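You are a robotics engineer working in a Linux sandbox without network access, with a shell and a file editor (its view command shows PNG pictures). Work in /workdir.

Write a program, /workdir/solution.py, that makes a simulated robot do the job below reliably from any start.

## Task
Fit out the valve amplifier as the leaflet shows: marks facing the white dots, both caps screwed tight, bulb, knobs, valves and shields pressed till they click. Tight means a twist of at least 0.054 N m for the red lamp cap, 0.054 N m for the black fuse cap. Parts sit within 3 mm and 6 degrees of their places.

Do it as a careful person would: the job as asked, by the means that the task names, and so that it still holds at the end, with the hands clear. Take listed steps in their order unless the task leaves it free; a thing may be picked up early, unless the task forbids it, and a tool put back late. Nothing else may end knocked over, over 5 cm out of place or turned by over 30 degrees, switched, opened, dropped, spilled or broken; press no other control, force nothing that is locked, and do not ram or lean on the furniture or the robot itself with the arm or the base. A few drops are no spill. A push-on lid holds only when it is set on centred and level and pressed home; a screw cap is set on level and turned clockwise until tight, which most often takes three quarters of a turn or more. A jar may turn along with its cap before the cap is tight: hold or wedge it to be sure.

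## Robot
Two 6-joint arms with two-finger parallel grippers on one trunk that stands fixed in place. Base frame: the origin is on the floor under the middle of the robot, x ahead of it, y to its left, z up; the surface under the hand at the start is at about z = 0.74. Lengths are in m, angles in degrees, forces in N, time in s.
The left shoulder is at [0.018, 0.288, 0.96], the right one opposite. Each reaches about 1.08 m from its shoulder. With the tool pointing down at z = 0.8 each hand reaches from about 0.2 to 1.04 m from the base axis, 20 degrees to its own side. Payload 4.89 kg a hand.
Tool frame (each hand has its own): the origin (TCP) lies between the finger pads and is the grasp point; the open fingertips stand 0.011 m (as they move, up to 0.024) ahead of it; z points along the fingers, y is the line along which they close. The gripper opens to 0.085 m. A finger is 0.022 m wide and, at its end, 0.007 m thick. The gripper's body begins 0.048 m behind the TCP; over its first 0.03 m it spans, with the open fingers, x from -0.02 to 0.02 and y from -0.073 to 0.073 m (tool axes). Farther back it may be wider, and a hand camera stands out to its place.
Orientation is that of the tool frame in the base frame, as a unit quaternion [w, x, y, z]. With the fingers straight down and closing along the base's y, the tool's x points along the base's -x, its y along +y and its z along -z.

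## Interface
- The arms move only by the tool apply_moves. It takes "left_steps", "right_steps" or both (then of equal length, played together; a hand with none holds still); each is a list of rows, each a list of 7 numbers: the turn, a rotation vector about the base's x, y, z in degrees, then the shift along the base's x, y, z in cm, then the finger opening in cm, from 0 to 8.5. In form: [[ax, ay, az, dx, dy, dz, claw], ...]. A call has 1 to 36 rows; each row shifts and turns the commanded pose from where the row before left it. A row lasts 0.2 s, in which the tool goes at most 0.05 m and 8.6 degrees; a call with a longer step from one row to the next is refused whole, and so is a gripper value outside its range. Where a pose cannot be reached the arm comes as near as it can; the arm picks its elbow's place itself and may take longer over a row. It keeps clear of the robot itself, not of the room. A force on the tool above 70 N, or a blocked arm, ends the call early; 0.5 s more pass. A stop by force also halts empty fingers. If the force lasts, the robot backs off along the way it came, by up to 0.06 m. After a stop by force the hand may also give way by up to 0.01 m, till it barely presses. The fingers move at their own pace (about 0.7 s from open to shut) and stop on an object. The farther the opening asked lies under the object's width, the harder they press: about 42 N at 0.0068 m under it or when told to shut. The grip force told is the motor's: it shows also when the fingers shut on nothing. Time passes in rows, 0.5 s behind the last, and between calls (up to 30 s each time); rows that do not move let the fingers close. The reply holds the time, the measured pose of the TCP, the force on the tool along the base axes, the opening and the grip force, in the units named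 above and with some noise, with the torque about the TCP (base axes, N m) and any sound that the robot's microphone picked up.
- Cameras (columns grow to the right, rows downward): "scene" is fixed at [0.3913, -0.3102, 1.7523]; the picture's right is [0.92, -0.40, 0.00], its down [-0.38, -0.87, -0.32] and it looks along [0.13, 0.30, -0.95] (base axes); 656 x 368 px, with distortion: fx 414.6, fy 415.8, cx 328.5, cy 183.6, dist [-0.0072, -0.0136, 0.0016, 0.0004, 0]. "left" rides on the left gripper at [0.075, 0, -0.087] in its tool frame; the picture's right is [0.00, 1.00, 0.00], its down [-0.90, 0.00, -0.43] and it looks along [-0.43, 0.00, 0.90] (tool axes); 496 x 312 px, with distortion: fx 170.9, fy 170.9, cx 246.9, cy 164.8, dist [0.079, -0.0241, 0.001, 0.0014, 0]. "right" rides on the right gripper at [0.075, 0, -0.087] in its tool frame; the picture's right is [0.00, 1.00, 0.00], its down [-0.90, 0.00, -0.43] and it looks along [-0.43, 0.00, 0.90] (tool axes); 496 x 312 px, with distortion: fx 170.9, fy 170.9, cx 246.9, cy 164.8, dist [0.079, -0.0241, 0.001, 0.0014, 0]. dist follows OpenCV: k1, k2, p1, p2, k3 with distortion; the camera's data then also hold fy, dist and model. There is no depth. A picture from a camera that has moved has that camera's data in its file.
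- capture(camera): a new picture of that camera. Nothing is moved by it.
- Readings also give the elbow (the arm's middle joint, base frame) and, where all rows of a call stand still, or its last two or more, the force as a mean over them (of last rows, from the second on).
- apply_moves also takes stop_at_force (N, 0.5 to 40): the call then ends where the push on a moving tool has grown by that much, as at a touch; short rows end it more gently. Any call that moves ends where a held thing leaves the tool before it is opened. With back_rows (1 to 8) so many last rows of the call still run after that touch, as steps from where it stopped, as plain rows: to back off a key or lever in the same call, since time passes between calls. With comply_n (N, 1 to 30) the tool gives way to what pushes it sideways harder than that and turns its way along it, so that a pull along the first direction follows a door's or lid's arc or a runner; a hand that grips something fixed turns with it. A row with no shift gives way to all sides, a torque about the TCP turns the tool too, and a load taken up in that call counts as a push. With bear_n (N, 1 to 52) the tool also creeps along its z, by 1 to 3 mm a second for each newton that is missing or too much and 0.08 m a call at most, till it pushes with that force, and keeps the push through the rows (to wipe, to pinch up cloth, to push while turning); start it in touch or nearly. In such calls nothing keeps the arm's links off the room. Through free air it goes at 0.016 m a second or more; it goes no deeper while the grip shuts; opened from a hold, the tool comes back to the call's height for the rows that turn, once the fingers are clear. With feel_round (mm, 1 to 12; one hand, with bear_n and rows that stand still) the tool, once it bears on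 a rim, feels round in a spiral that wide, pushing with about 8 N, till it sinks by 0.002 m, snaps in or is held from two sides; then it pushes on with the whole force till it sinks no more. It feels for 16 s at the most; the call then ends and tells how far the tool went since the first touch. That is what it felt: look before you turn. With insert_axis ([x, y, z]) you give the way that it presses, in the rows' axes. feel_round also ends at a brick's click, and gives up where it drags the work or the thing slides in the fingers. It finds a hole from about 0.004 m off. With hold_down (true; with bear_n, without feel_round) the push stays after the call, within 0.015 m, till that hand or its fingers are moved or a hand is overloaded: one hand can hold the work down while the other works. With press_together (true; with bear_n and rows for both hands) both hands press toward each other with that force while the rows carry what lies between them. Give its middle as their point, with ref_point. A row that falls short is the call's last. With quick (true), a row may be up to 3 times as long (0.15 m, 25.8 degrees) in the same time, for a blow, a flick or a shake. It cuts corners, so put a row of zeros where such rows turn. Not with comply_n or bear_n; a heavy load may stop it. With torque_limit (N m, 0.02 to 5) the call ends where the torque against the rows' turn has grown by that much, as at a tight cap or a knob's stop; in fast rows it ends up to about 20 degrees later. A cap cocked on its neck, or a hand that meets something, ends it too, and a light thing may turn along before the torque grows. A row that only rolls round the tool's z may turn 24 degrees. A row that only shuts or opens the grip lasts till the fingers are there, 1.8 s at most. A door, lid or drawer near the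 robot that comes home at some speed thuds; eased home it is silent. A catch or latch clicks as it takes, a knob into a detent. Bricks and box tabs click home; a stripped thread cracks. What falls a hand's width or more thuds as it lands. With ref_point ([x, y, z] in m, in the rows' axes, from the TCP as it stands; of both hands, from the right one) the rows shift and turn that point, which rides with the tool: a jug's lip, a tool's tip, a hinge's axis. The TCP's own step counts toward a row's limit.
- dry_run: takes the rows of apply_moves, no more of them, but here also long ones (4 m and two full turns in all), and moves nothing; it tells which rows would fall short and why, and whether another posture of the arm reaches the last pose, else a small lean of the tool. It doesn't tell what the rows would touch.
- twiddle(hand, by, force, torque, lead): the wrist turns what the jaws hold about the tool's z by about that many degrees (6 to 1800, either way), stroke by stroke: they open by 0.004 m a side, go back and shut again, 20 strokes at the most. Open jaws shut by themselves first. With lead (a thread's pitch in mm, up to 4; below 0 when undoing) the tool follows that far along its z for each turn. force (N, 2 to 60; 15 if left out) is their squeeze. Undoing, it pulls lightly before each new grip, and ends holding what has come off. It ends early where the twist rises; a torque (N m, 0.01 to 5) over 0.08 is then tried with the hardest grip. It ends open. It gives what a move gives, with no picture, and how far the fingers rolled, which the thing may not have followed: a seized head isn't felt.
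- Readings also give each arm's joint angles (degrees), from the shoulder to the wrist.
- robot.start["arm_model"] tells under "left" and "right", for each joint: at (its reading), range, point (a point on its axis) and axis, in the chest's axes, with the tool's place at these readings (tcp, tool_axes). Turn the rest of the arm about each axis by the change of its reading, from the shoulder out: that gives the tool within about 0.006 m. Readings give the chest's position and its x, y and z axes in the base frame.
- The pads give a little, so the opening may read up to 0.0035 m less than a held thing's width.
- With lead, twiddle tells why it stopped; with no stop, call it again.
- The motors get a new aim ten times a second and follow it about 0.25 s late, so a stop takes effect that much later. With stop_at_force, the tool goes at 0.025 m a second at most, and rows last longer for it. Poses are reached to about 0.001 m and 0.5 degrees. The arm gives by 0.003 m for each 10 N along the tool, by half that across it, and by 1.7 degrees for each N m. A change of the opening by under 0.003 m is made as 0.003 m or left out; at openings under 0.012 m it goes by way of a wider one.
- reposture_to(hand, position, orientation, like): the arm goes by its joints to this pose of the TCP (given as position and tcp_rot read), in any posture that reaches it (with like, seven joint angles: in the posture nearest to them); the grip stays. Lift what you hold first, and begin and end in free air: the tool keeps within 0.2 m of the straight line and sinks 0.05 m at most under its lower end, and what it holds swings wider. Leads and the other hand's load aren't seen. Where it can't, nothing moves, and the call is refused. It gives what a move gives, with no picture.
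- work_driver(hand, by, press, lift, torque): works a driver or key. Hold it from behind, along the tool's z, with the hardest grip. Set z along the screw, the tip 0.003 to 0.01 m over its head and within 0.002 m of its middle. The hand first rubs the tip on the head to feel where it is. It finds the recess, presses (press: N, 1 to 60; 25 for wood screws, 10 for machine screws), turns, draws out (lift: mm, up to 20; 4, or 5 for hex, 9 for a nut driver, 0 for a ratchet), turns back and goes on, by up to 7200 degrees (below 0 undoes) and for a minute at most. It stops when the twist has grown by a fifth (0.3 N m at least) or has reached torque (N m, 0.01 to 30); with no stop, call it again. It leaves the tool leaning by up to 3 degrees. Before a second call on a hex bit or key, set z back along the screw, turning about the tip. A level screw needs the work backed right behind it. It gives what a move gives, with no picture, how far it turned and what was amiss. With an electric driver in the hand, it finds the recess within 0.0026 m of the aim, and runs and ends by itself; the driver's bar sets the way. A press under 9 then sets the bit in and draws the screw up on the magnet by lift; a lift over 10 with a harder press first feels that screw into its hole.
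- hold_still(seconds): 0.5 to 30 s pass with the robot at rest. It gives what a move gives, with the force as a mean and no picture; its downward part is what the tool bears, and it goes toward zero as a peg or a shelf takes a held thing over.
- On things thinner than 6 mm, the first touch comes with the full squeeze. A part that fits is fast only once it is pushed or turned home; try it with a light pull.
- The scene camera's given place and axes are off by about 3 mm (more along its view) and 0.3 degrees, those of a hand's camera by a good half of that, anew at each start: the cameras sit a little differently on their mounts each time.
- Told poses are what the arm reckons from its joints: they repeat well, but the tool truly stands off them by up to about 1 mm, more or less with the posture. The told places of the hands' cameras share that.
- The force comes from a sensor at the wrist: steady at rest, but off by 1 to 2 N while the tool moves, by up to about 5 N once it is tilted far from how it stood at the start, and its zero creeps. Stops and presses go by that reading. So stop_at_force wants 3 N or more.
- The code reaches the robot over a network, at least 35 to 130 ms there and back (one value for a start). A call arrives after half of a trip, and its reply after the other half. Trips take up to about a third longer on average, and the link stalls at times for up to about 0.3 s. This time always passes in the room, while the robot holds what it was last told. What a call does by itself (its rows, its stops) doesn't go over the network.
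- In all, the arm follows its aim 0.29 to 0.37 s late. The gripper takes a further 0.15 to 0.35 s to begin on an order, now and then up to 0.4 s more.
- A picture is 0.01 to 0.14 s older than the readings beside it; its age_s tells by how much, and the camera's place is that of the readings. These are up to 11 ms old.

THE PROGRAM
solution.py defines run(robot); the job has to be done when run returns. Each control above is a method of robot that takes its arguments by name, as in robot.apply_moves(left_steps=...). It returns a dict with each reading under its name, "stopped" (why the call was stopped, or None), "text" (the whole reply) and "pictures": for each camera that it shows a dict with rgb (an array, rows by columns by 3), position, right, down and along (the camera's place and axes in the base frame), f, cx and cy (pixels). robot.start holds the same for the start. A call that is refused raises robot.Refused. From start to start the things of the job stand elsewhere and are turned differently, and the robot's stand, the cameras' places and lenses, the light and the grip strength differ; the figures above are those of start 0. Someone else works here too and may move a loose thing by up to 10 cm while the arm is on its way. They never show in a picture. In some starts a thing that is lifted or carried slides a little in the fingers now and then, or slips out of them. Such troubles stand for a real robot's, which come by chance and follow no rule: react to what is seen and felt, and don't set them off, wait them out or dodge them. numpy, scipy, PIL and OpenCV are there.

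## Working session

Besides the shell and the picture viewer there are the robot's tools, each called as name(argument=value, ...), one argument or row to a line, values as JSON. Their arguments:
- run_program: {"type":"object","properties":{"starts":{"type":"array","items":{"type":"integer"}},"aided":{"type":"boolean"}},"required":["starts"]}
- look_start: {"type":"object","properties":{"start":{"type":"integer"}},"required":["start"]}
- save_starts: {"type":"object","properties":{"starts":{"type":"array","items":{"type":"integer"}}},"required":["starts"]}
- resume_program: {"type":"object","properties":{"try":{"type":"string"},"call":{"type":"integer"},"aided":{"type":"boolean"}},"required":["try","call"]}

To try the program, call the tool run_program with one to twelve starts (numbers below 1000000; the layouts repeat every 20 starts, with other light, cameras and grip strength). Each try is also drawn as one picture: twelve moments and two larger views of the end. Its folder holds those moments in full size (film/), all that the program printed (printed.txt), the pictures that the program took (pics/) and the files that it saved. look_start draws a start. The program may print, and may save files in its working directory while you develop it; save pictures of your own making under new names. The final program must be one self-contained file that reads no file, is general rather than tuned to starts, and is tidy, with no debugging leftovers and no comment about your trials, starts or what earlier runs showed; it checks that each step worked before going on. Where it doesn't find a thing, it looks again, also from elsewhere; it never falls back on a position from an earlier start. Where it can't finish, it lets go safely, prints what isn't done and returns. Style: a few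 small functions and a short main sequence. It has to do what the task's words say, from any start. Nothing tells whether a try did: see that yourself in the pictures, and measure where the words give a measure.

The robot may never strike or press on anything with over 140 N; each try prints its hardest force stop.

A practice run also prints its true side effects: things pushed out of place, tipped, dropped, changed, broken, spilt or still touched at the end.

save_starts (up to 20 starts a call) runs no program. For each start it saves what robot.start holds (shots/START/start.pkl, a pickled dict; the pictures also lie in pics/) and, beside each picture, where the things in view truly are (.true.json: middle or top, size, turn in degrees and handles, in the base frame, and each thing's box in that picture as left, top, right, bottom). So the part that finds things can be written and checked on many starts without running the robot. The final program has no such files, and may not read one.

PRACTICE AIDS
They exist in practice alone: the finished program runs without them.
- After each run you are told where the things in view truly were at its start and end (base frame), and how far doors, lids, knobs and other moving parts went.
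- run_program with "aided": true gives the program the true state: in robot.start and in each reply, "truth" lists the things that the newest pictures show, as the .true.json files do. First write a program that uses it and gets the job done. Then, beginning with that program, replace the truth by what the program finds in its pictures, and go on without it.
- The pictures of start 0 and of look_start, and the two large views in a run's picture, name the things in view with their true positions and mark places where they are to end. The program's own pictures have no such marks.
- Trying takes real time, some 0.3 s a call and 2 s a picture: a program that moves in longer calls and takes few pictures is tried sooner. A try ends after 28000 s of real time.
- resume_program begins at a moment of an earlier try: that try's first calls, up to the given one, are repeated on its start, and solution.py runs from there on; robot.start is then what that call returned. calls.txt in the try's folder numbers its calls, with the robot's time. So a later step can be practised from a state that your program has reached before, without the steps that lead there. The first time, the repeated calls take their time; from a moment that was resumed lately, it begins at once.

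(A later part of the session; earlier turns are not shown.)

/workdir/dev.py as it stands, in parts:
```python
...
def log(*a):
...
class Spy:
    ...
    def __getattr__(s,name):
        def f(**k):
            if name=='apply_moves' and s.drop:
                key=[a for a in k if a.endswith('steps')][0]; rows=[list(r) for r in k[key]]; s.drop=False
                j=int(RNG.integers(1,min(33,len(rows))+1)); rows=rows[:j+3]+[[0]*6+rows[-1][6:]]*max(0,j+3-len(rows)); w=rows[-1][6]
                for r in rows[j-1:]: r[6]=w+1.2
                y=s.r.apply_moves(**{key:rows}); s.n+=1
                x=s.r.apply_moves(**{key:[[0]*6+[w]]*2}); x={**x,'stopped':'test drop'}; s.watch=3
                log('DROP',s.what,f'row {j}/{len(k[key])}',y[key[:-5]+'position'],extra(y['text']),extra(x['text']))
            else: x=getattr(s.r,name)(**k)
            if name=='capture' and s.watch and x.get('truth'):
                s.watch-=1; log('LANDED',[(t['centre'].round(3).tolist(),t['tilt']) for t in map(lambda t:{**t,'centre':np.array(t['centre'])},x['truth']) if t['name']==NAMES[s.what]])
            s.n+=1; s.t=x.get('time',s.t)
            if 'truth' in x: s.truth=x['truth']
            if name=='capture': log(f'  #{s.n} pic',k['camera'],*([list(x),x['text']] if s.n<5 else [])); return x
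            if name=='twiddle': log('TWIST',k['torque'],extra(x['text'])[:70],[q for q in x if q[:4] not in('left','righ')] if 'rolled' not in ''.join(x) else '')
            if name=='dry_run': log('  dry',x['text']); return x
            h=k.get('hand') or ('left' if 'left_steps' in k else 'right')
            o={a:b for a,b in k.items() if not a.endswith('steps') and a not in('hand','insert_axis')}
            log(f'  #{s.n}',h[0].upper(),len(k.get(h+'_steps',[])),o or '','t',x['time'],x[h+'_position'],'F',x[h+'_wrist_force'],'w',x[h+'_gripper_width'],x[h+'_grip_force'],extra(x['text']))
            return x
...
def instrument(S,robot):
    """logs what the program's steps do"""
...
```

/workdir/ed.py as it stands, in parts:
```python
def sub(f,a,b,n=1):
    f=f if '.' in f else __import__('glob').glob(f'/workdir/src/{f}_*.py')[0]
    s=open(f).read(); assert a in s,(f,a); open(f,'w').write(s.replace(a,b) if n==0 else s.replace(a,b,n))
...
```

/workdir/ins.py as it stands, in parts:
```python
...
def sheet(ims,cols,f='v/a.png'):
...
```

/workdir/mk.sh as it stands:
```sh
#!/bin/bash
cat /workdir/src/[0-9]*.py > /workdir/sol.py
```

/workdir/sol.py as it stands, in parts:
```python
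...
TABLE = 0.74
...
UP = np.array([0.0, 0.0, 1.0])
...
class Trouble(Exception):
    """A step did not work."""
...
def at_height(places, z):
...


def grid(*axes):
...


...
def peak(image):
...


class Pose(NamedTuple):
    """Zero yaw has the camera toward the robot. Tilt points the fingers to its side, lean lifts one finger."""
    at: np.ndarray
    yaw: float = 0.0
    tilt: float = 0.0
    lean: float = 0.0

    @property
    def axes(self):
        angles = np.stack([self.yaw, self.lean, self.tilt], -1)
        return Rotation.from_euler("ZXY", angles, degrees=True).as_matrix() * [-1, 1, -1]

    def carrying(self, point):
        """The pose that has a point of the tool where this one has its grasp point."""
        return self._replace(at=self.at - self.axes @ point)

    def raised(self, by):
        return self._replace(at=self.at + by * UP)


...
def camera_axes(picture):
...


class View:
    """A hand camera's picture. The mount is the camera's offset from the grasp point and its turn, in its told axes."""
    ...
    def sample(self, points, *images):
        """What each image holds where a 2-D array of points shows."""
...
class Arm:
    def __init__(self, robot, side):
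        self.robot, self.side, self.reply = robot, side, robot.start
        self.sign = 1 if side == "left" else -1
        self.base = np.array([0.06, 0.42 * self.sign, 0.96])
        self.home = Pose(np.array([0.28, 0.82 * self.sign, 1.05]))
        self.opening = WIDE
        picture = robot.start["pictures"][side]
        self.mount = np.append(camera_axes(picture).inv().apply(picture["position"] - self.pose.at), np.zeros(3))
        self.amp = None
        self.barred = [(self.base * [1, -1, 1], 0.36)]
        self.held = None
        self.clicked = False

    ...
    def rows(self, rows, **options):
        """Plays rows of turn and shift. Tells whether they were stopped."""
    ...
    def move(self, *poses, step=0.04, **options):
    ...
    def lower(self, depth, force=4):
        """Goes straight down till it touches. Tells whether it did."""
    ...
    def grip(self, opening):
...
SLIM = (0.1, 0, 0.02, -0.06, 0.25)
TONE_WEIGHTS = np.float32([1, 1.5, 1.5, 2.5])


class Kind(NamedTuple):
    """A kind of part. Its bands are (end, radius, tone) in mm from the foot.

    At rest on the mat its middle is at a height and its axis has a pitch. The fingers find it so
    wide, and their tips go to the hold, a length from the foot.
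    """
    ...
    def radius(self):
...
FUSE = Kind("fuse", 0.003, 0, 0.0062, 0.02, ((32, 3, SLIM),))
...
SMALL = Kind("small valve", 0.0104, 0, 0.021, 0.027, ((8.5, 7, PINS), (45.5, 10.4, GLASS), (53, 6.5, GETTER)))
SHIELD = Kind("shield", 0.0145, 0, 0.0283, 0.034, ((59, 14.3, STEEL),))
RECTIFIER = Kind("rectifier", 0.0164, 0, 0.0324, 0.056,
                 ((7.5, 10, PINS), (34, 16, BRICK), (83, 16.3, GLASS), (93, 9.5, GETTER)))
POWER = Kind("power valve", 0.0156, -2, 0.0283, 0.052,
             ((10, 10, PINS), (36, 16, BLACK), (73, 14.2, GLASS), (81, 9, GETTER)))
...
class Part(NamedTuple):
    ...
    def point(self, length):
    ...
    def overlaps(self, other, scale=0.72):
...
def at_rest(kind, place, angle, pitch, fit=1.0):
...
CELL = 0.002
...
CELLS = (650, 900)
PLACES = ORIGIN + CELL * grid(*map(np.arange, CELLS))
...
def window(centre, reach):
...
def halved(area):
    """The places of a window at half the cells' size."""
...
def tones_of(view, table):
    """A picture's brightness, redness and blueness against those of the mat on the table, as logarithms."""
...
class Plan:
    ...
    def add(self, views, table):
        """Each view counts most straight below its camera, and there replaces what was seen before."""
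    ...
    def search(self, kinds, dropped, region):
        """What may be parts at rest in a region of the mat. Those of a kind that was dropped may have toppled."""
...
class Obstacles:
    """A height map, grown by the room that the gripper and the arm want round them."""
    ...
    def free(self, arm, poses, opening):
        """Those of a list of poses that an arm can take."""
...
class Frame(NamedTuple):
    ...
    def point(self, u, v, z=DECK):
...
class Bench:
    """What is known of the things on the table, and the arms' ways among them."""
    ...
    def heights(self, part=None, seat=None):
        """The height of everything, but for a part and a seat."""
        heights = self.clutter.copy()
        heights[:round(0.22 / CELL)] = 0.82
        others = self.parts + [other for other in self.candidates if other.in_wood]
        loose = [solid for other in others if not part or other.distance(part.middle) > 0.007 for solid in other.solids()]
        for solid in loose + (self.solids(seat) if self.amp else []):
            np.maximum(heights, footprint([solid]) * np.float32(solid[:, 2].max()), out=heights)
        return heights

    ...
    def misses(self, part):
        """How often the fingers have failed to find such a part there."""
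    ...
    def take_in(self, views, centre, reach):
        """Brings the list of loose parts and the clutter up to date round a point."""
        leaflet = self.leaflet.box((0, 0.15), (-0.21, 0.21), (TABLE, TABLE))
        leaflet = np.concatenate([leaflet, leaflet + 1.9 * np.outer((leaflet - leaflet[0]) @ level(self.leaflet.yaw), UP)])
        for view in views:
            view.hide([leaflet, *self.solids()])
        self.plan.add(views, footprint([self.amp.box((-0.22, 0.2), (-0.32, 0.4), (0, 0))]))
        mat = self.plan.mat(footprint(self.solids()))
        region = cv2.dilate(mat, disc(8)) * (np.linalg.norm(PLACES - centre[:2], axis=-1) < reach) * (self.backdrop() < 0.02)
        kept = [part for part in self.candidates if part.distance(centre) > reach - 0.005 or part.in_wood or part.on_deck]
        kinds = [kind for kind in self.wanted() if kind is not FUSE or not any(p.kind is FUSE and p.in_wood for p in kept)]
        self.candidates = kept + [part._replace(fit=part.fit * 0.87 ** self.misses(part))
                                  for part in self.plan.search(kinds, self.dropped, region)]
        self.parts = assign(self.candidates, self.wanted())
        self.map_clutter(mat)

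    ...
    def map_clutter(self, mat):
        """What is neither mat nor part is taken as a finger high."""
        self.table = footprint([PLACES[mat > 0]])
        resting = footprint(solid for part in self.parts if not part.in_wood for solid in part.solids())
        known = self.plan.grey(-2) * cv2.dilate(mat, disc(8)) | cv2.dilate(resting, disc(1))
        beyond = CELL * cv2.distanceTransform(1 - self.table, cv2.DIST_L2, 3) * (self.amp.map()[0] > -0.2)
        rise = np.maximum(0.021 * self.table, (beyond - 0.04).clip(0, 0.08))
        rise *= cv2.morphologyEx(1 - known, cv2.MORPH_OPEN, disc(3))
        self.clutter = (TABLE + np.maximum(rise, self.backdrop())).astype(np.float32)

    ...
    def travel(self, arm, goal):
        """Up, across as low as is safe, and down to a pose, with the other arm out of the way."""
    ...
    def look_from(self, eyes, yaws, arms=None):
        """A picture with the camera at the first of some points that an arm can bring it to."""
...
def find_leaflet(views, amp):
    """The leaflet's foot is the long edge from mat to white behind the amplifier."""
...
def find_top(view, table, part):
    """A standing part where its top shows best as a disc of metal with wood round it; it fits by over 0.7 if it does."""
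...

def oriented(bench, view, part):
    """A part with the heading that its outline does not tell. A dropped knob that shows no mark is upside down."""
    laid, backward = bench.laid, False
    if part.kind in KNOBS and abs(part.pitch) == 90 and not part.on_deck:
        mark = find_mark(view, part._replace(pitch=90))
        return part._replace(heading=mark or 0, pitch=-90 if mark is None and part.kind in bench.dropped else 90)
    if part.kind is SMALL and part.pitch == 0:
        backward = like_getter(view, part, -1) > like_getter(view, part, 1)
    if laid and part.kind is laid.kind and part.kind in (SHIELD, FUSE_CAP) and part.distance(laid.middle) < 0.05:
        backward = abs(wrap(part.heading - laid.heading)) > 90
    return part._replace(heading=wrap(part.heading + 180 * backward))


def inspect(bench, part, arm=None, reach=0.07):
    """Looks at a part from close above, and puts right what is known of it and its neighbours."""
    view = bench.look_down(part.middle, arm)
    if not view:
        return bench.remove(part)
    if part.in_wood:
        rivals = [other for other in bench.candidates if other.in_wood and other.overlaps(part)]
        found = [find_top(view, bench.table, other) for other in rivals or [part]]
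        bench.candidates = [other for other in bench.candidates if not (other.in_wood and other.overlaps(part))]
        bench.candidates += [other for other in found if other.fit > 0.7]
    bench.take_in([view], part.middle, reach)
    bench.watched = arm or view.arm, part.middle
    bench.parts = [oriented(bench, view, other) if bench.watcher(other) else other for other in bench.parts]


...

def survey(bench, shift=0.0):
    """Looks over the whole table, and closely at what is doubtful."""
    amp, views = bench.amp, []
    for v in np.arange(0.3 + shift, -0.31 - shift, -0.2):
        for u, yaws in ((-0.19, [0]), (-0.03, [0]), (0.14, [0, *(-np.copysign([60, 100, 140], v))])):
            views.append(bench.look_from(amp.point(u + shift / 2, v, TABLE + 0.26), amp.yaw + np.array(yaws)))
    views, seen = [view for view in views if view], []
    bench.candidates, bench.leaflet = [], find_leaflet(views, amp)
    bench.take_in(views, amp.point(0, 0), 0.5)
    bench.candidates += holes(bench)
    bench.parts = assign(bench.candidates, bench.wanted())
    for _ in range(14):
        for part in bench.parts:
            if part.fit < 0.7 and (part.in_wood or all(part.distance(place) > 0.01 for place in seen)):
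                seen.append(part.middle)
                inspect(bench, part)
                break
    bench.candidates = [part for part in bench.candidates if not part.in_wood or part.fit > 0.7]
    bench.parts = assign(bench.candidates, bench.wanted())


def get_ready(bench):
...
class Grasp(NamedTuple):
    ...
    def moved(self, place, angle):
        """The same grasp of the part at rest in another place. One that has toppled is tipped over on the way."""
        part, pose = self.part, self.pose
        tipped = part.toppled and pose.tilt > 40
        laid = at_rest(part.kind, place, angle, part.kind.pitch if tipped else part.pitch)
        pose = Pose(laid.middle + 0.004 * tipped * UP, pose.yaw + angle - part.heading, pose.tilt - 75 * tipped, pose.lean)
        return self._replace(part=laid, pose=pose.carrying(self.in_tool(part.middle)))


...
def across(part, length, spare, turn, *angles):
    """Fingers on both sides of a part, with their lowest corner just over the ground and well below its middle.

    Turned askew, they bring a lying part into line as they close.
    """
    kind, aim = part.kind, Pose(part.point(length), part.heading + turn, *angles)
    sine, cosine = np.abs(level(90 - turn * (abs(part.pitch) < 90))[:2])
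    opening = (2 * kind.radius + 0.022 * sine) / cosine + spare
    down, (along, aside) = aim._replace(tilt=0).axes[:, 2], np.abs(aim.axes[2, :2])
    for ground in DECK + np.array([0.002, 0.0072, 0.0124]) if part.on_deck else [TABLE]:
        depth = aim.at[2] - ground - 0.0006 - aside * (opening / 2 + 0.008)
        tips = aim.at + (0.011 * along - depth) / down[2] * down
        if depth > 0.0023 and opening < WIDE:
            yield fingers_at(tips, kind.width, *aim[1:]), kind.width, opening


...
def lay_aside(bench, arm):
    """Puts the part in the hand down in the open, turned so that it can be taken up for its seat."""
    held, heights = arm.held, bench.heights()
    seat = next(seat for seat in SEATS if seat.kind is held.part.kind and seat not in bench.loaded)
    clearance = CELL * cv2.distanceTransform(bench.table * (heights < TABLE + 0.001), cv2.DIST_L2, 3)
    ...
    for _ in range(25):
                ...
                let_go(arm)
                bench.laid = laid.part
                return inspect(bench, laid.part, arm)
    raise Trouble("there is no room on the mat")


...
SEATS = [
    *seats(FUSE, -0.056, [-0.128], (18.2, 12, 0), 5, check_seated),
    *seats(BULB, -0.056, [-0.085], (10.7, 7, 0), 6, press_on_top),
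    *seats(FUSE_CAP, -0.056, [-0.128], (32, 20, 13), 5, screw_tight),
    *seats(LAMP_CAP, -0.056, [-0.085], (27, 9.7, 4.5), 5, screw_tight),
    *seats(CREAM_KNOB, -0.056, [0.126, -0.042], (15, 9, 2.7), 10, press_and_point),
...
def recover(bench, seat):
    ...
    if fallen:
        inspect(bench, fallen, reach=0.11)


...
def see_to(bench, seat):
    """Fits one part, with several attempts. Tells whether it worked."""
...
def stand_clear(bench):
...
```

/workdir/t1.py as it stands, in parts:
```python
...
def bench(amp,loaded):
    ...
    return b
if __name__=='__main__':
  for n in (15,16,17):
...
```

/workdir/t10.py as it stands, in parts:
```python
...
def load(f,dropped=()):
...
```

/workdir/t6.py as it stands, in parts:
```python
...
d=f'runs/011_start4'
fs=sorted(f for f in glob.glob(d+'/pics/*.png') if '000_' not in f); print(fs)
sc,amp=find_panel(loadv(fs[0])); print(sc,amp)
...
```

```bash
cd /workdir && cp -r src src_ctx8a && python - <<'E'
from ed import *
sub('2','''    @property
    def in_wood(self):
        """Whether it stands in the fuse's block or in the rack."""
        return self.pitch == 90 and self.kind in (FUSE, SMALL, POWER, RECTIFIER)
''','''    @property
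    def stands(self):
        """Whether it is a long part on its end."""
        return abs(self.pitch) == 90 and self.kind.length > 0.03

    @property
    def in_wood(self):
        """Whether it stands in the fuse's block or in the rack."""
        return self.stands and self.middle[2] > TABLE + self.kind.length / 2 + 0.003
''')
sub('2','''TONE_WEIGHTS = np.float32([1, 1.5, 1.5, 2.5])
''','''TONE_WEIGHTS = np.float32([1, 1.5, 1.5, 2.5])

# Brightness of the upper end of a standing valve and of both ends of a shield, at shares of their radius.
SHARES = (0, 0.3, 0.6, 0.85, 1, 1.13)
DOME = (0.78, 0.53, 0.2, -0.1, -0.13, -0.06)
WASHER = (-1.2, -1, 0.7, 0.7, 0.25, -0.07)
RIM = (np.nan, np.nan, -0.1, -0.15, 0.5, -0.05)
''')
sub('3','''others = self.parts + [other for other in self.candidates if other.in_wood]''','''others = self.parts + [other for other in self.candidates if other.stands]''')
sub('3','''reach - 0.005 or part.in_wood or part.on_deck]''','''reach - 0.005 or part.stands or part.on_deck]''')
sub('3','''for part in self.parts if not part.in_wood for solid''','''for part in self.parts if not part.stands for solid''')
sub('4','''def oriented(bench''','''def find_upright(views, table, part, reach=0.01):
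    """A long part that stands on the mat near a place; it fits by over 0.7 if all views show its upper end there."""
    kind, places, found = part.kind, halved(window(part.middle, reach + 0.02)), []
    top = at_height(places, TABLE + kind.length - kind.width / 4 * (kind is not SHIELD))
    lights = [view.sample(top, tones_of(view, table)[..., 0] * view.free)[0] for view in views]
    shares = np.linalg.norm(grid(*[np.arange(-20, 21)] * 2), axis=-1) / (500 * kind.width)
    for pitch, profile in [(90, WASHER), (-90, RIM)] if kind is SHIELD else [(90, DOME)]:
        tone = np.interp(shares, SHARES, profile)
        weight = np.float32((shares < 1.25) & np.isfinite(tone))
        tone = weight * np.nan_to_num(tone)
        fits = np.min([2 * cv2.filter2D(light, -1, tone) / (cv2.filter2D(light ** 2, -1, weight) + (tone ** 2).sum())
                       for light in lights], 0) * (np.linalg.norm(places - part.middle[:2], axis=-1) < reach)
        found.append(at_rest(kind, places[peak(fits)], 0, pitch, 0.6 + fits.max() / 5))
    return max(found, key=lambda other: other.fit)


def oriented(bench''')
sub('4','''    if part.in_wood:
        rivals = [other for other in bench.candidates if other.in_wood and other.overlaps(part)]
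        found = [find_top(view, bench.table, other) for other in rivals or [part]]
        bench.candidates = [other for other in bench.candidates if not (other.in_wood and other.overlaps(part))]
        bench.candidates += [other for other in found if other.fit > 0.7]
''','''    if part.stands:
        found = [find_top(view, bench.table, other) if other.in_wood else find_upright([view], bench.table, other)
                 for other in bench.candidates if other.stands and other.overlaps(part)]
        bench.candidates = [other for other in bench.candidates if not (other.stands and other.overlaps(part))]
        bench.candidates += [other for other in found if other.fit > 0.7 and bench.misses(other) < 3]
''')
sub('4','''def survey(bench''','''def search_mat(bench, fallen):
    """Looks for a part round where it fell. A long one may have landed on its end, so the camera first keeps high."""
    if fallen.kind.length > 0.05:
        eyes = at_height(fallen.middle[:2] + [[0, 0.035], [0, -0.035]], TABLE + 0.25)
        views = [view for view in (bench.look_from(eye, [0, 45, -45]) for eye in eyes) if view]
        upright = views and find_upright(views, bench.table, fallen, 0.09)
        bench.candidates += [upright] if upright and upright.fit > 0.7 else []
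    inspect(bench, fallen, reach=0.11)


def survey(bench''')
sub('4','''    bench.candidates, bench.leaflet = [], find_leaflet(views, amp)
''','''    bench.candidates = [part for part in bench.candidates if part.stands and part.toppled]
    bench.leaflet = find_leaflet(views, amp)
''')
sub('6','''        inspect(bench, fallen, reach=0.11)''','''        search_mat(bench, fallen)''')
sub('5','''        pose = Pose(laid.middle + 0.004 * tipped * UP, pose.yaw + angle - part.heading, pose.tilt - 75 * tipped, pose.lean)
''','''        yaw = angle + (90 + part.pitch if tipped and part.stands else pose.yaw - part.heading)
        pose = Pose(laid.middle + 0.004 * tipped * UP, yaw, pose.tilt - 75 * tipped, pose.lean)
''')
sub('5','''        depth = aim.at[2] - ground - 0.0006 - aside * (opening / 2 + 0.008)''','''        depth = min(aim.at[2] - ground, 0.017) - 0.0006 - aside * (opening / 2 + 0.008)''')
sub('5','''                bench.laid = laid.part
''','''                bench.laid = laid.part
                bench.candidates += [laid.part] * laid.part.stands
''')
E
./mk.sh; cat > up_exp.py <<'E'
import sys; sys.path.insert(0,'/workdir')
import dev, sol, numpy as np, pickle
from sol import *
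def stand(b,arm):
    g=arm.held; H=b.heights()
    cl=CELL*cv2.distanceTransform(b.table*(H<TABLE+.001),cv2.DIST_L2,3)
    merit=cl.clip(0,.04)-.03*np.random.rand(*CELLS)*0-.05*np.linalg.norm(PLACES-b.amp.point(-.15,np.random.uniform(-.2,.2))[:2],axis=-1); o=Obstacles(H,.004); tilt=g.pose.tilt+g.part.pitch-90
    for _ in range(30):
        place=PLACES[peak(merit)]; merit[np.linalg.norm(PLACES-place,axis=-1)<.02]=-1
        for home in o.free(arm,[Pose(at_height(place,TABLE),y,tilt).carrying(g.foot) for y in (0,30,-30,60,-60,90,-90)],.045):
            b.travel(arm,home.raised(.02)); arm.lower(.03,3); w=arm.opening; arm.grip(arm.width+.008); arm.move(arm.pose.raised(.07),step=.015); arm.grip(w); arm.rows([[0,0,0,*np.random.uniform(-.03,.03,2),0]]); dev.log('STOOD',g.part.kind.name,place); raise Trouble('test drop')
def run(robot):
    spy=dev.instrument(sol,robot); S=sol; b=Bench(spy); S.get_ready(b); si=S.set_in; done=set()
    def set_in(b,arm,seat):
        if seat not in done and SEATS.index(seat) in (9,12,13,15,16): done.add(seat); stand(b,arm)
        return si(b,arm,seat)
    S.set_in=set_in
    print([S.see_to(b,SEATS[n]) for n in (9,10,12,13,15,16)]); S.stand_clear(b)
E
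cp up_exp.py solution.py
```

```text
(no output)
```

run_program(
  starts=[24,33,27,19],
  aided=true,
)

```text
start 24: the program ran to its end; ended at 1365 s after 551 calls; force stops 0; side effects: none; picture: runs/035_start24/film.png
truly, at the start (base frame, m): mains fuse middle [0.841, -0.315, 0.761], turned -65.0 degrees; small valve middle [0.756, 0.329, 0.75], turned 173.0 degrees; valve shield middle [0.555, -0.06, 0.755], turned -101.0 degrees; small valve middle [0.721, 0.349, 0.75], turned -116.0 degrees; valve shield middle [0.61, -0.239, 0.755], turned 155.0 degrees; small valve middle [0.79, 0.266, 0.75], turned 108.0 degrees; valve shield middle [0.83, -0.054, 0.755], turned -86.0 degrees; power valve middle [0.472, 0.015, 0.755], turned -59.0 degrees; power valve middle [0.525, 0.267, 0.756], turned -107.0 degrees; rectifier valve middle [0.504, 0.17, 0.756], turned -84.0 degrees; cream amplifier knob middle [0.508, -0.275, 0.749], turned 157.0 degrees; black amplifier knob middle [0.556, 0.028, 0.749], turned -29.0 degrees; black amplifier knob middle [0.849, 0.061, 0.749], turned -177.0 degrees; black amplifier knob middle [0.491, -0.18, 0.749], turned 137.0 degrees; cream amplifier knob middle [0.768, -0.261, 0.749], turned -123.0 degrees; pilot bulb middle [0.605, -0.335, 0.745], turned -38.0 degrees
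truly, at the end (base frame, m): 
[True, True, True, True, True, True]

start 33: the program ran to its end; ended at 1762 s after 714 calls; force stops 0; side effects: none; picture: runs/035_start33/film.png
truly, at the start (base frame, m): small valve middle [0.606, 0.382, 0.75], turned -152.0 degrees; valve shield middle [0.736, -0.192, 0.755], turned -119.0 degrees; small valve middle [0.66, 0.407, 0.75], turned 15.0 degrees; valve shield middle [0.926, -0.24, 0.755], turned 152.0 degrees; small valve middle [0.539, 0.196, 0.75], turned 4.0 degrees; valve shield middle [0.657, -0.23, 0.755], turned 98.0 degrees; power valve middle [0.76, 0.27, 0.756], turned 138.0 degrees; power valve middle [0.516, 0.291, 0.756], turned 156.0 degrees; rectifier valve middle [0.474, -0.022, 0.756], turned 17.0 degrees; cream amplifier knob middle [0.488, 0.04, 0.749], turned 25.0 degrees; black amplifier knob middle [0.822, 0.187, 0.749], turned 11.0 degrees; black amplifier knob middle [0.561, -0.046, 0.749], turned -168.0 degrees; black amplifier knob middle [0.561, -0.185, 0.749], turned -149.0 degrees; cream amplifier knob middle [0.837, 0.061, 0.749], turned -17.0 degrees; pilot bulb middle [0.836, -0.054, 0.745], turned -168.0 degrees; red lamp cap middle [0.548, -0.131, 0.75], turned -62.0 degrees
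truly, at the end (base frame, m): mains fuse middle [0.807, -0.126, 0.761], turned -100.0 degrees; small valve middle [0.696, 0.138, 0.818], turned 13.0 degrees; valve shield middle [0.696, 0.184, 0.82], turned -165.0 degrees; small valve middle [0.7, 0.371, 0.751], turned -139.0 degrees; valve shield middle [0.527, 0.057, 0.755], turned 105.0 degrees; small valve middle [0.696, 0.184, 0.818], turned 171.0 degrees; valve shield middle [0.586, 0.037, 0.754], turned -18.0 degrees; power valve middle [0.76, 0.27, 0.756], turned 138.0 degrees; power valve middle [0.696, -0.011, 0.833], turned -89.0 degrees; rectifier valve middle [0.696, -0.064, 0.838], turned -90.0 degrees; cream amplifier knob middle [0.488, 0.04, 0.749], turned 25.0 degrees; black amplifier knob middle [0.822, 0.187, 0.749], turned 11.0 degrees; black amplifier knob middle [0.561, -0.046, 0.749], turned -168.0 degrees; black amplifier knob middle [0.561, -0.185, 0.749], turned -149.0 degrees; cream amplifier knob middle [0.837, 0.061, 0.749], turned -17.0 degrees; pilot bulb middle [0.836, -0.054, 0.745], turned -168.0 degrees
Trouble: no shield could be picked up
Trouble: the fingers did not find the power valve
[True, True, True, False, True, True]

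start 27: the program ran to its end; ended at 1288 s after 551 calls; force stops 0; side effects: none; picture: runs/035_start27/film.png
truly, at the start (base frame, m): mains fuse middle [0.564, -0.181, 0.761], turned -68.0 degrees; small valve middle [0.704, 0.364, 0.75], turned 81.0 degrees; valve shield middle [0.419, -0.148, 0.755], turned 96.0 degrees; small valve middle [0.725, 0.312, 0.75], turned -9.0 degrees; valve shield middle [0.44, -0.032, 0.755], turned -26.0 degrees; small valve middle [0.74, 0.161, 0.75], turned -54.0 degrees; valve shield middle [0.863, -0.185, 0.755], turned 136.0 degrees; power valve middle [0.695, 0.42, 0.756], turned 156.0 degrees; power valve middle [0.442, 0.269, 0.756], turned -100.0 degrees; rectifier valve middle [0.408, 0.367, 0.756], turned -128.0 degrees; cream amplifier knob middle [0.747, -0.061, 0.749], turned -176.0 degrees; black amplifier knob middle [0.386, 0.074, 0.749], turned -28.0 degrees; black amplifier knob middle [0.403, 0.204, 0.749], turned -70.0 degrees; black amplifier knob middle [0.45, 0.139, 0.749], turned 18.0 degrees; cream amplifier knob middle [0.369, 0.274, 0.749], turned -88.0 degrees; pilot bulb middle [0.559, -0.09, 0.745], turned -99.0 degrees
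truly, at the end (base frame, m): 
[True, True, True, True, True, True]

start 19: the program ran to its end; ended at 1203 s after 522 calls; force stops 0; side effects: none; picture: runs/035_start19/film.png
truly, at the start (base frame, m): mains fuse middle [0.669, -0.26, 0.761], turned -65.0 degrees; small valve middle [0.683, 0.292, 0.75], turned 115.0 degrees; valve shield middle [0.509, -0.164, 0.755], turned 113.0 degrees; small valve middle [0.769, 0.188, 0.75], turned 106.0 degrees; valve shield middle [0.542, -0.334, 0.755], turned 129.0 degrees; small valve middle [0.755, 0.249, 0.75], turned 6.0 degrees; valve shield middle [0.467, -0.328, 0.755], turned 39.0 degrees; power valve middle [0.481, 0.269, 0.756], turned 21.0 degrees; power valve middle [0.791, 0.126, 0.756], turned -74.0 degrees; rectifier valve middle [0.437, -0.033, 0.756], turned 150.0 degrees; cream amplifier knob middle [0.498, 0.081, 0.749], turned 111.0 degrees; black amplifier knob middle [0.527, -0.048, 0.749], turned -98.0 degrees; black amplifier knob middle [0.789, 0.038, 0.749], turned 117.0 degrees; black amplifier knob middle [0.446, 0.052, 0.749], turned 169.0 degrees; cream amplifier knob middle [0.584, -0.263, 0.749], turned -152.0 degrees; pilot bulb middle [0.609, -0.334, 0.745], turned -102.0 degrees
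truly, at the end (base frame, m): mains fuse middle [0.669, -0.26, 0.761], turned -65.0 degrees; small valve middle [0.49, 0.135, 0.766], turned 179.0 degrees; valve shield middle [0.646, 0.038, 0.82], turned 98.0 degrees; small valve middle [0.646, 0.038, 0.818], turned 169.0 degrees; valve shield middle [0.646, 0.084, 0.82], turned -165.0 degrees; small valve middle [0.646, 0.084, 0.818], turned -177.0 degrees; valve shield middle [0.496, -0.109, 0.769], turned -179.0 degrees; power valve middle [0.5, -0.21, 0.78], turned 141.0 degrees; power valve middle [0.646, -0.111, 0.833], turned -89.0 degrees; rectifier valve middle [0.647, -0.164, 0.839], turned -90.0 degrees; cream amplifier knob middle [0.498, 0.081, 0.749], turned 111.0 degrees; black amplifier knob middle [0.527, -0.048, 0.749], turned -98.0 degrees; black amplifier knob middle [0.789, 0.038, 0.749], turned 117.0 degrees; black amplifier knob middle [0.446, 0.052, 0.749], turned 169.0 degrees; cream amplifier knob middle [0.584, -0.263, 0.749], turned -152.0 degrees; pilot bulb middle [0.609, -0.334, 0.745], turned -102.0 degrees
[True, True, True, True, True, True]
```

```bash
cd /workdir && grep -v '^  #' runs/035_start33/log.txt | sed -n '/FIT 12/,/FIT 15/p' | grep -v -E "^(STAYS|HELD|TIPS|PRESS)" | cut -c1-190; for s in 24 27 19; do echo == $s; grep -E "STOOD|PITCH|SAYS" runs/035_start$s/log.txt | grep -v "test drop" | cut -c1-150; done
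```

```text
FIT 12 shield call 188 t 434.9
INSPECT 13 shield [ 0.658 -0.229] h355 fit0.92 -> shield [ 0.656 -0.229] h-5 fit0.88 err[-0.6  1.3] yaw98.0
PICK right shield [ 0.656 -0.229] h-5 fit0.88 yaw-5 tilt38 open42.6
STOOD shield [0.552 0.008]
SAYS Trouble: test drop call 211
INSPECT 14 shield [0.512 0.02 ] h0 fit1.00 -> 
INSPECT 16 shield [ 0.737 -0.19 ] h139 fit0.92 -> shield [ 0.733 -0.19 ] h139 fit0.90 err[-2.9  1.8] yaw-119.0
PICK right shield [ 0.733 -0.19 ] h139 fit0.90 yaw139 tilt38 open42.6
SET shield r in4.5 touch[ 0.1 -0.1 54.9]T(-0,0,52,179)
SAYS Trouble: the shield is the wrong way round call 244
LAY shield
INSPECT 17 shield [0.538 0.094] h90 fit1.00 -> shield [0.541 0.094] h89 fit0.90 err[-1.  -2.9] yaw0.0
INSPECT 19 shield [0.541 0.094] h89 fit0.90 -> shield [0.541 0.094] h91 fit0.90 err[-0.8 -3. ] yaw0.0
PICK left shield [0.541 0.094] h91 fit0.90 yaw91 tilt38 open42.6
SET shield l in4.5 free[ 0.3  0.  -1.5]T(-0,0,1,0) bear6[ 0.2  0.1 -1.6]T(-0,0,1,0)
DONE shield
FIT 13 shield call 281 t 691.0
INSPECT 21 shield [ 0.929 -0.238] h49 fit0.87 -> shield [ 0.926 -0.236] h47 fit0.84 err[-0.1  3.8] yaw152.0
PICK right shield [ 0.926 -0.236] h47 fit0.84 yaw47 tilt0 open42.6
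LAY shield
INSPECT 22 shield [0.538 0.094] h180 fit1.00 -> shield [0.539 0.094] h179 fit0.89 err[-0.7  0.9] yaw90.0
PICK right shield [0.539 0.094] h179 fit0.89 yaw179 tilt45 open42.6
STOOD shield [0.546 0.084]
SAYS Trouble: test drop call 322
INSPECT 23 shield [0.516 0.104] h0 fit1.00 -> 
INSPECT 25 fuse [0.578 0.015] h67 fit0.69 -> 
INSPECT 26 fuse [ 0.807 -0.126] h0 fit0.65 wood -> fuse [ 0.807 -0.126] h0 fit0.94 wood
SURVEY 13 weak: ['small valve [0.701 0.371] h311 fit0.71', 'power valve [0.761 0.251] h261 fit0.70']
SURVEY 13 weak: ['fuse [ 0.565 -0.006] h29 fit0.70']
SURVEY 13 weak: ['fuse [0.58  0.089] h89 fit0.71', 'black knob [ 0.56  -0.048] h351 fit0.72']
SAYS Trouble: no shield could be picked up call 427
SAYS Trouble: no shield could be picked up call 433
SAYS Trouble: no shield could be picked up call 439
SAYS Trouble: no shield could be picked up call 445
SAYS Trouble: no shield could be picked up call 451
SAYS Trouble: no shield could be picked up call 457
SAYS Trouble: no shield could be picked up call 463
FAILED shield
FIT 15 rectifier call 466 t 1262.6
== 24
STOOD small valve [ 0.546 -0.132]
STOOD shield [0.54 0.08]
INSPECT 14 shield [0.543 0.075] h0 fit1.00 -> shield [0.54 0.08] h0 fit0.72 PITCH-90
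PICK left shield [0.54 0.08] h0 fit0.72 PITCH-90 yaw90 tilt45 open42.6
STOOD shield [ 0.538 -0.018]
SAYS Trouble: the shield is the wrong way round call 316
STOOD rectifier [0.54  0.076]
INSPECT 32 rectifier [0.54  0.079] h0 fit0.75 PITCH90 -> rectifier [0.538 0.076] h0 fit0.75 PITCH90
PICK left rectifier [0.538 0.076] h0 fit0.75 PITCH90 yaw45 tilt45 open46.6
STOOD power valve [0.54 0.08]
== 27
STOOD small valve [0.422 0.028]
STOOD shield [0.458 0.194]
STOOD shield [0.402 0.122]
INSPECT 24 shield [0.458 0.194] h0 fit0.78 PITCH90 -> shield [0.458 0.194] h0 fit0.79 PITCH90
PICK left shield [0.458 0.194] h0 fit0.79 PITCH90 yaw225 tilt45 open42.6
STOOD rectifier [0.46  0.206]
INSPECT 31 rectifier [0.458 0.205] h0 fit0.74 PITCH90 -> rectifier [0.46  0.205] h0 fit0.76 PITCH90
PICK left rectifier [0.46  0.205] h0 fit0.76 PITCH90 yaw90 tilt45 open46.6
STOOD power valve [0.462 0.192]
== 19
STOOD small valve [0.49  0.134]
STOOD shield [ 0.496 -0.108]
SAYS Trouble: the shield is the wrong way round call 205
STOOD shield [ 0.5   -0.004]
INSPECT 23 shield [ 0.502 -0.002] h0 fit1.00 -> shield [ 0.501 -0.004] h0 fit0.71 PITCH-90
PICK right shield [ 0.501 -0.004] h0 fit0.71 PITCH-90 yaw22 tilt0 open43.3
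INSPECT 25 shield [ 0.512 -0.232] h180 fit1.00 PITCH-90 -> shield [ 0.512 -0.231] h-180 fit0.76 PITCH-90 err[0.5 0.5] yaw0.0
PICK right shield [ 0.512 -0.231] h-180 fit0.76 PITCH-90 yaw-90 tilt45 open42.6
STOOD rectifier [ 0.476 -0.058]
INSPECT 32 rectifier [ 0.476 -0.057] h0 fit0.75 PITCH90 -> rectifier [ 0.476 -0.056] h0 fit0.75 PITCH90 err[-0.5  1.5] yaw179.0
PICK right rectifier [ 0.476 -0.056] h0 fit0.75 PITCH90 yaw45 tilt45 open46.6
STOOD power valve [ 0.5  -0.21]
```

View /workdir/runs/035_start24/film.png

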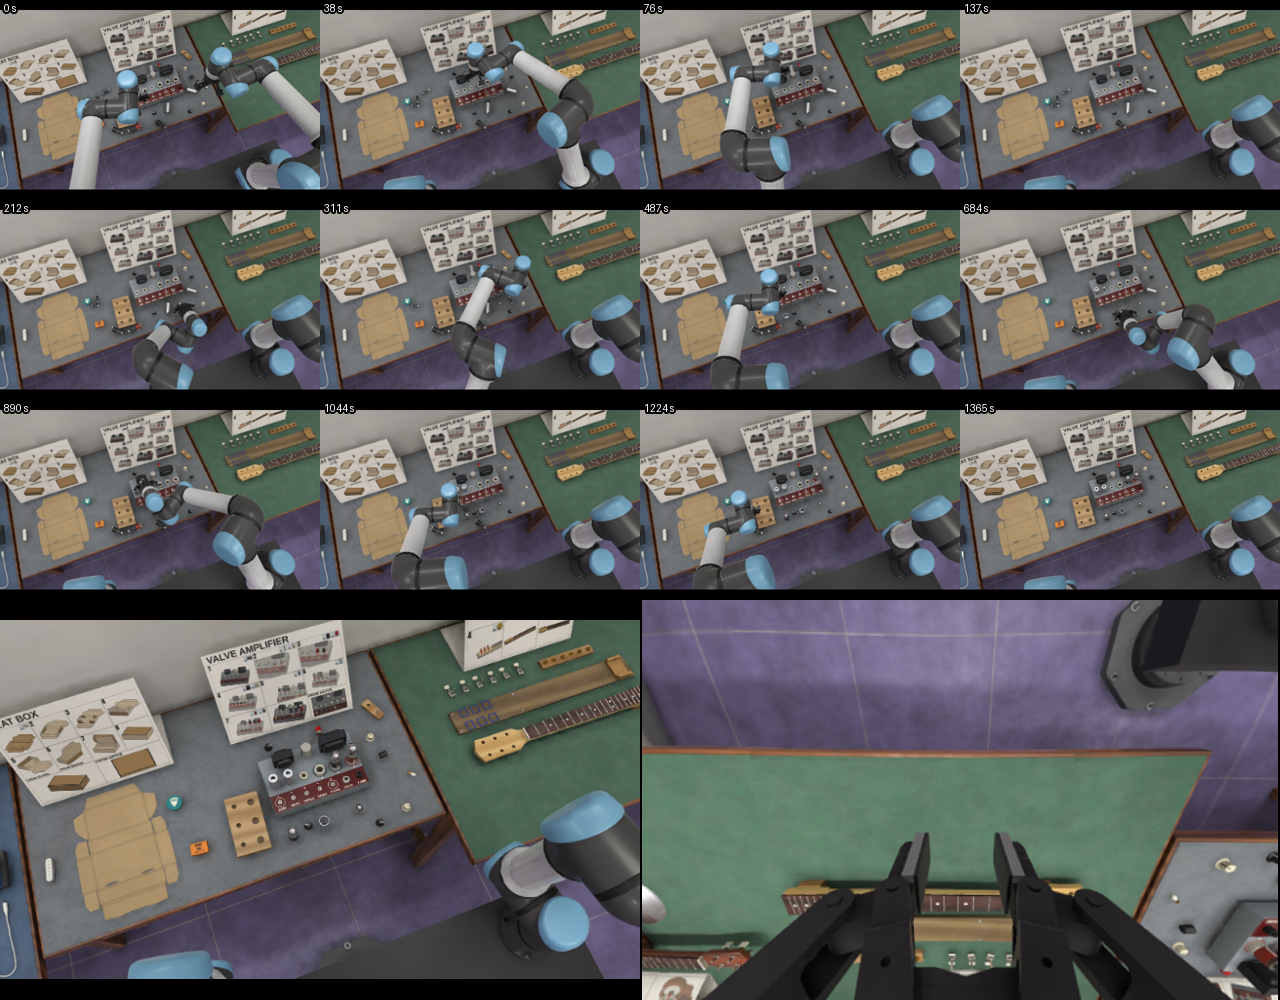

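```bash
cd /workdir && grep -A16 "STOOD shield" runs/035_start33/log.txt | grep -E "pic|STOOD|INSP" ; ls runs/035_start33/pics | grep png | sed -n '50,60p' | tr '\n' ' '; cat > t22.py <<'E'
from t1 import *
import json,re
from PIL import Image
def picview(run,call):
    """the view taken at a call, from the log and pics"""
    L=[l for l in open(run+'/log.txt') if ' pic ' in l]; i=[int(re.search(r'#(\d+)',l)[1]) for l in L].index(call); side=L[i].split()[2]
    f=sorted(x for x in glob.glob(run+'/pics/*.png') if '/000_' not in x)[i]; p=json.load(open(f[:-3]+'json')); p['rgb']=np.array(Image.open(f)); assert side in f
    R=camera_axes(p); ax=R.as_matrix()@np.array([[0,1,0],[-.9022,0,-.4313],[-.4313,0,.9022]]); y,l,t=Rotation.from_matrix(ax*[-1,1,-1]).as_euler('ZXY',degrees=True)
    pose=Pose(np.array(p['position'])-ax@[.075,0,-.087],y,t,l)
    return View(p,pose,.04,np.append(R.inv().apply(p['position']-pose.at),[0,0,0]),None)
if __name__=='__main__':
    ims=[]; run='runs/035_start33'; txt=open(run+'/log.txt').read()
    for m in re.finditer(r'STOOD shield \[(.*)\]',txt):
        place=np.array(m[1].split(),float); calls=[int(x) for x in re.findall(r'#(\d+) pic',txt[m.end():])[1:3]]
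        V=[picview(run,c) for c in calls]; p=at_rest(SHIELD,place,0,0)
        print(place,[v.at.round(3) for v in V],[(round((q.fit-.6)*5,2),q.pitch) for q in (find_upright(vs,np.ones(CELLS),p,.02) for vs in (V,V[:1],V[1:]))])
        ims+=[v.sample(at_height(place+grid(*[np.linspace(.06,-.06,240)]*2),TABLE+.059),v.rgb)[0] for v in V]
    sheet(ims,4)
E
python t22.py
```

```text
STOOD shield [0.552 0.008]
  #216 pic left
  #218 pic left
  #221 pic right
  #224 pic left
INSPECT 14 shield [0.512 0.02 ] h0 fit1.00 -> 
STOOD shield [0.546 0.084]
  #328 pic left
  #330 pic left
  #332 pic left
  #334 pic left
INSPECT 23 shield [0.516 0.104] h0 fit1.00 -> 
296_left.png 300_right.png 303_left.png 327_left.png 330_right.png 349_right.png 374_left.png 376_left.png 378_left.png 380_left.png 384_right.png [0.552 0.008] [array([0.511, 0.055, 0.992]), array([ 0.512, -0.016,  0.991])] [(np.float64(0.49), -90), (np.float64(0.71), -90), (np.float64(0.49), -90)]
[0.546 0.084] [array([0.515, 0.14 , 0.991]), array([0.515, 0.07 , 0.991])] [(np.float64(0.49), -90), (np.float64(0.74), -90), (np.float64(0.49), -90)]
```

View /workdir/v/a.png

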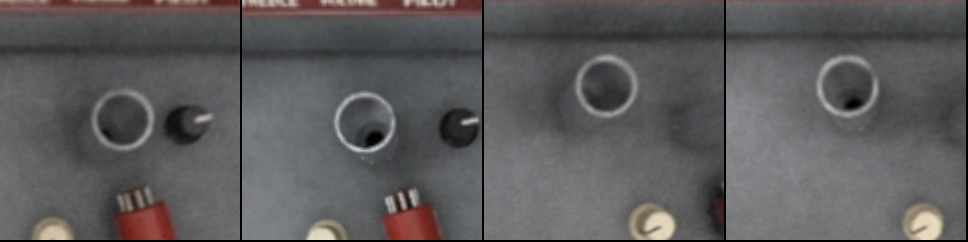

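```bash
cd /workdir && python - <<'E'
from ed import *
sub('4','''    for pitch, profile in [(90, WASHER), (-90, RIM)] if kind is SHIELD else [(90, DOME)]:''','''    for pitch, profile, gain in [(90, WASHER, 0.2), (-90, RIM, 0.3)] if kind is SHIELD else [(90, DOME, 0.18)]:''')
sub('4','''0.6 + fits.max() / 5))''','''0.6 + gain * fits.max()))''')
s=open('up_exp.py').read()
s=s.replace("in (9,12,13,15,16)","in (11,14,17,15)").replace("for n in (9,10,12,13,15,16)","for n in range(9,18)")
open('up_exp.py','w').write(s)
E
./mk.sh; cp up_exp.py solution.py
```

```text
(no output)
```

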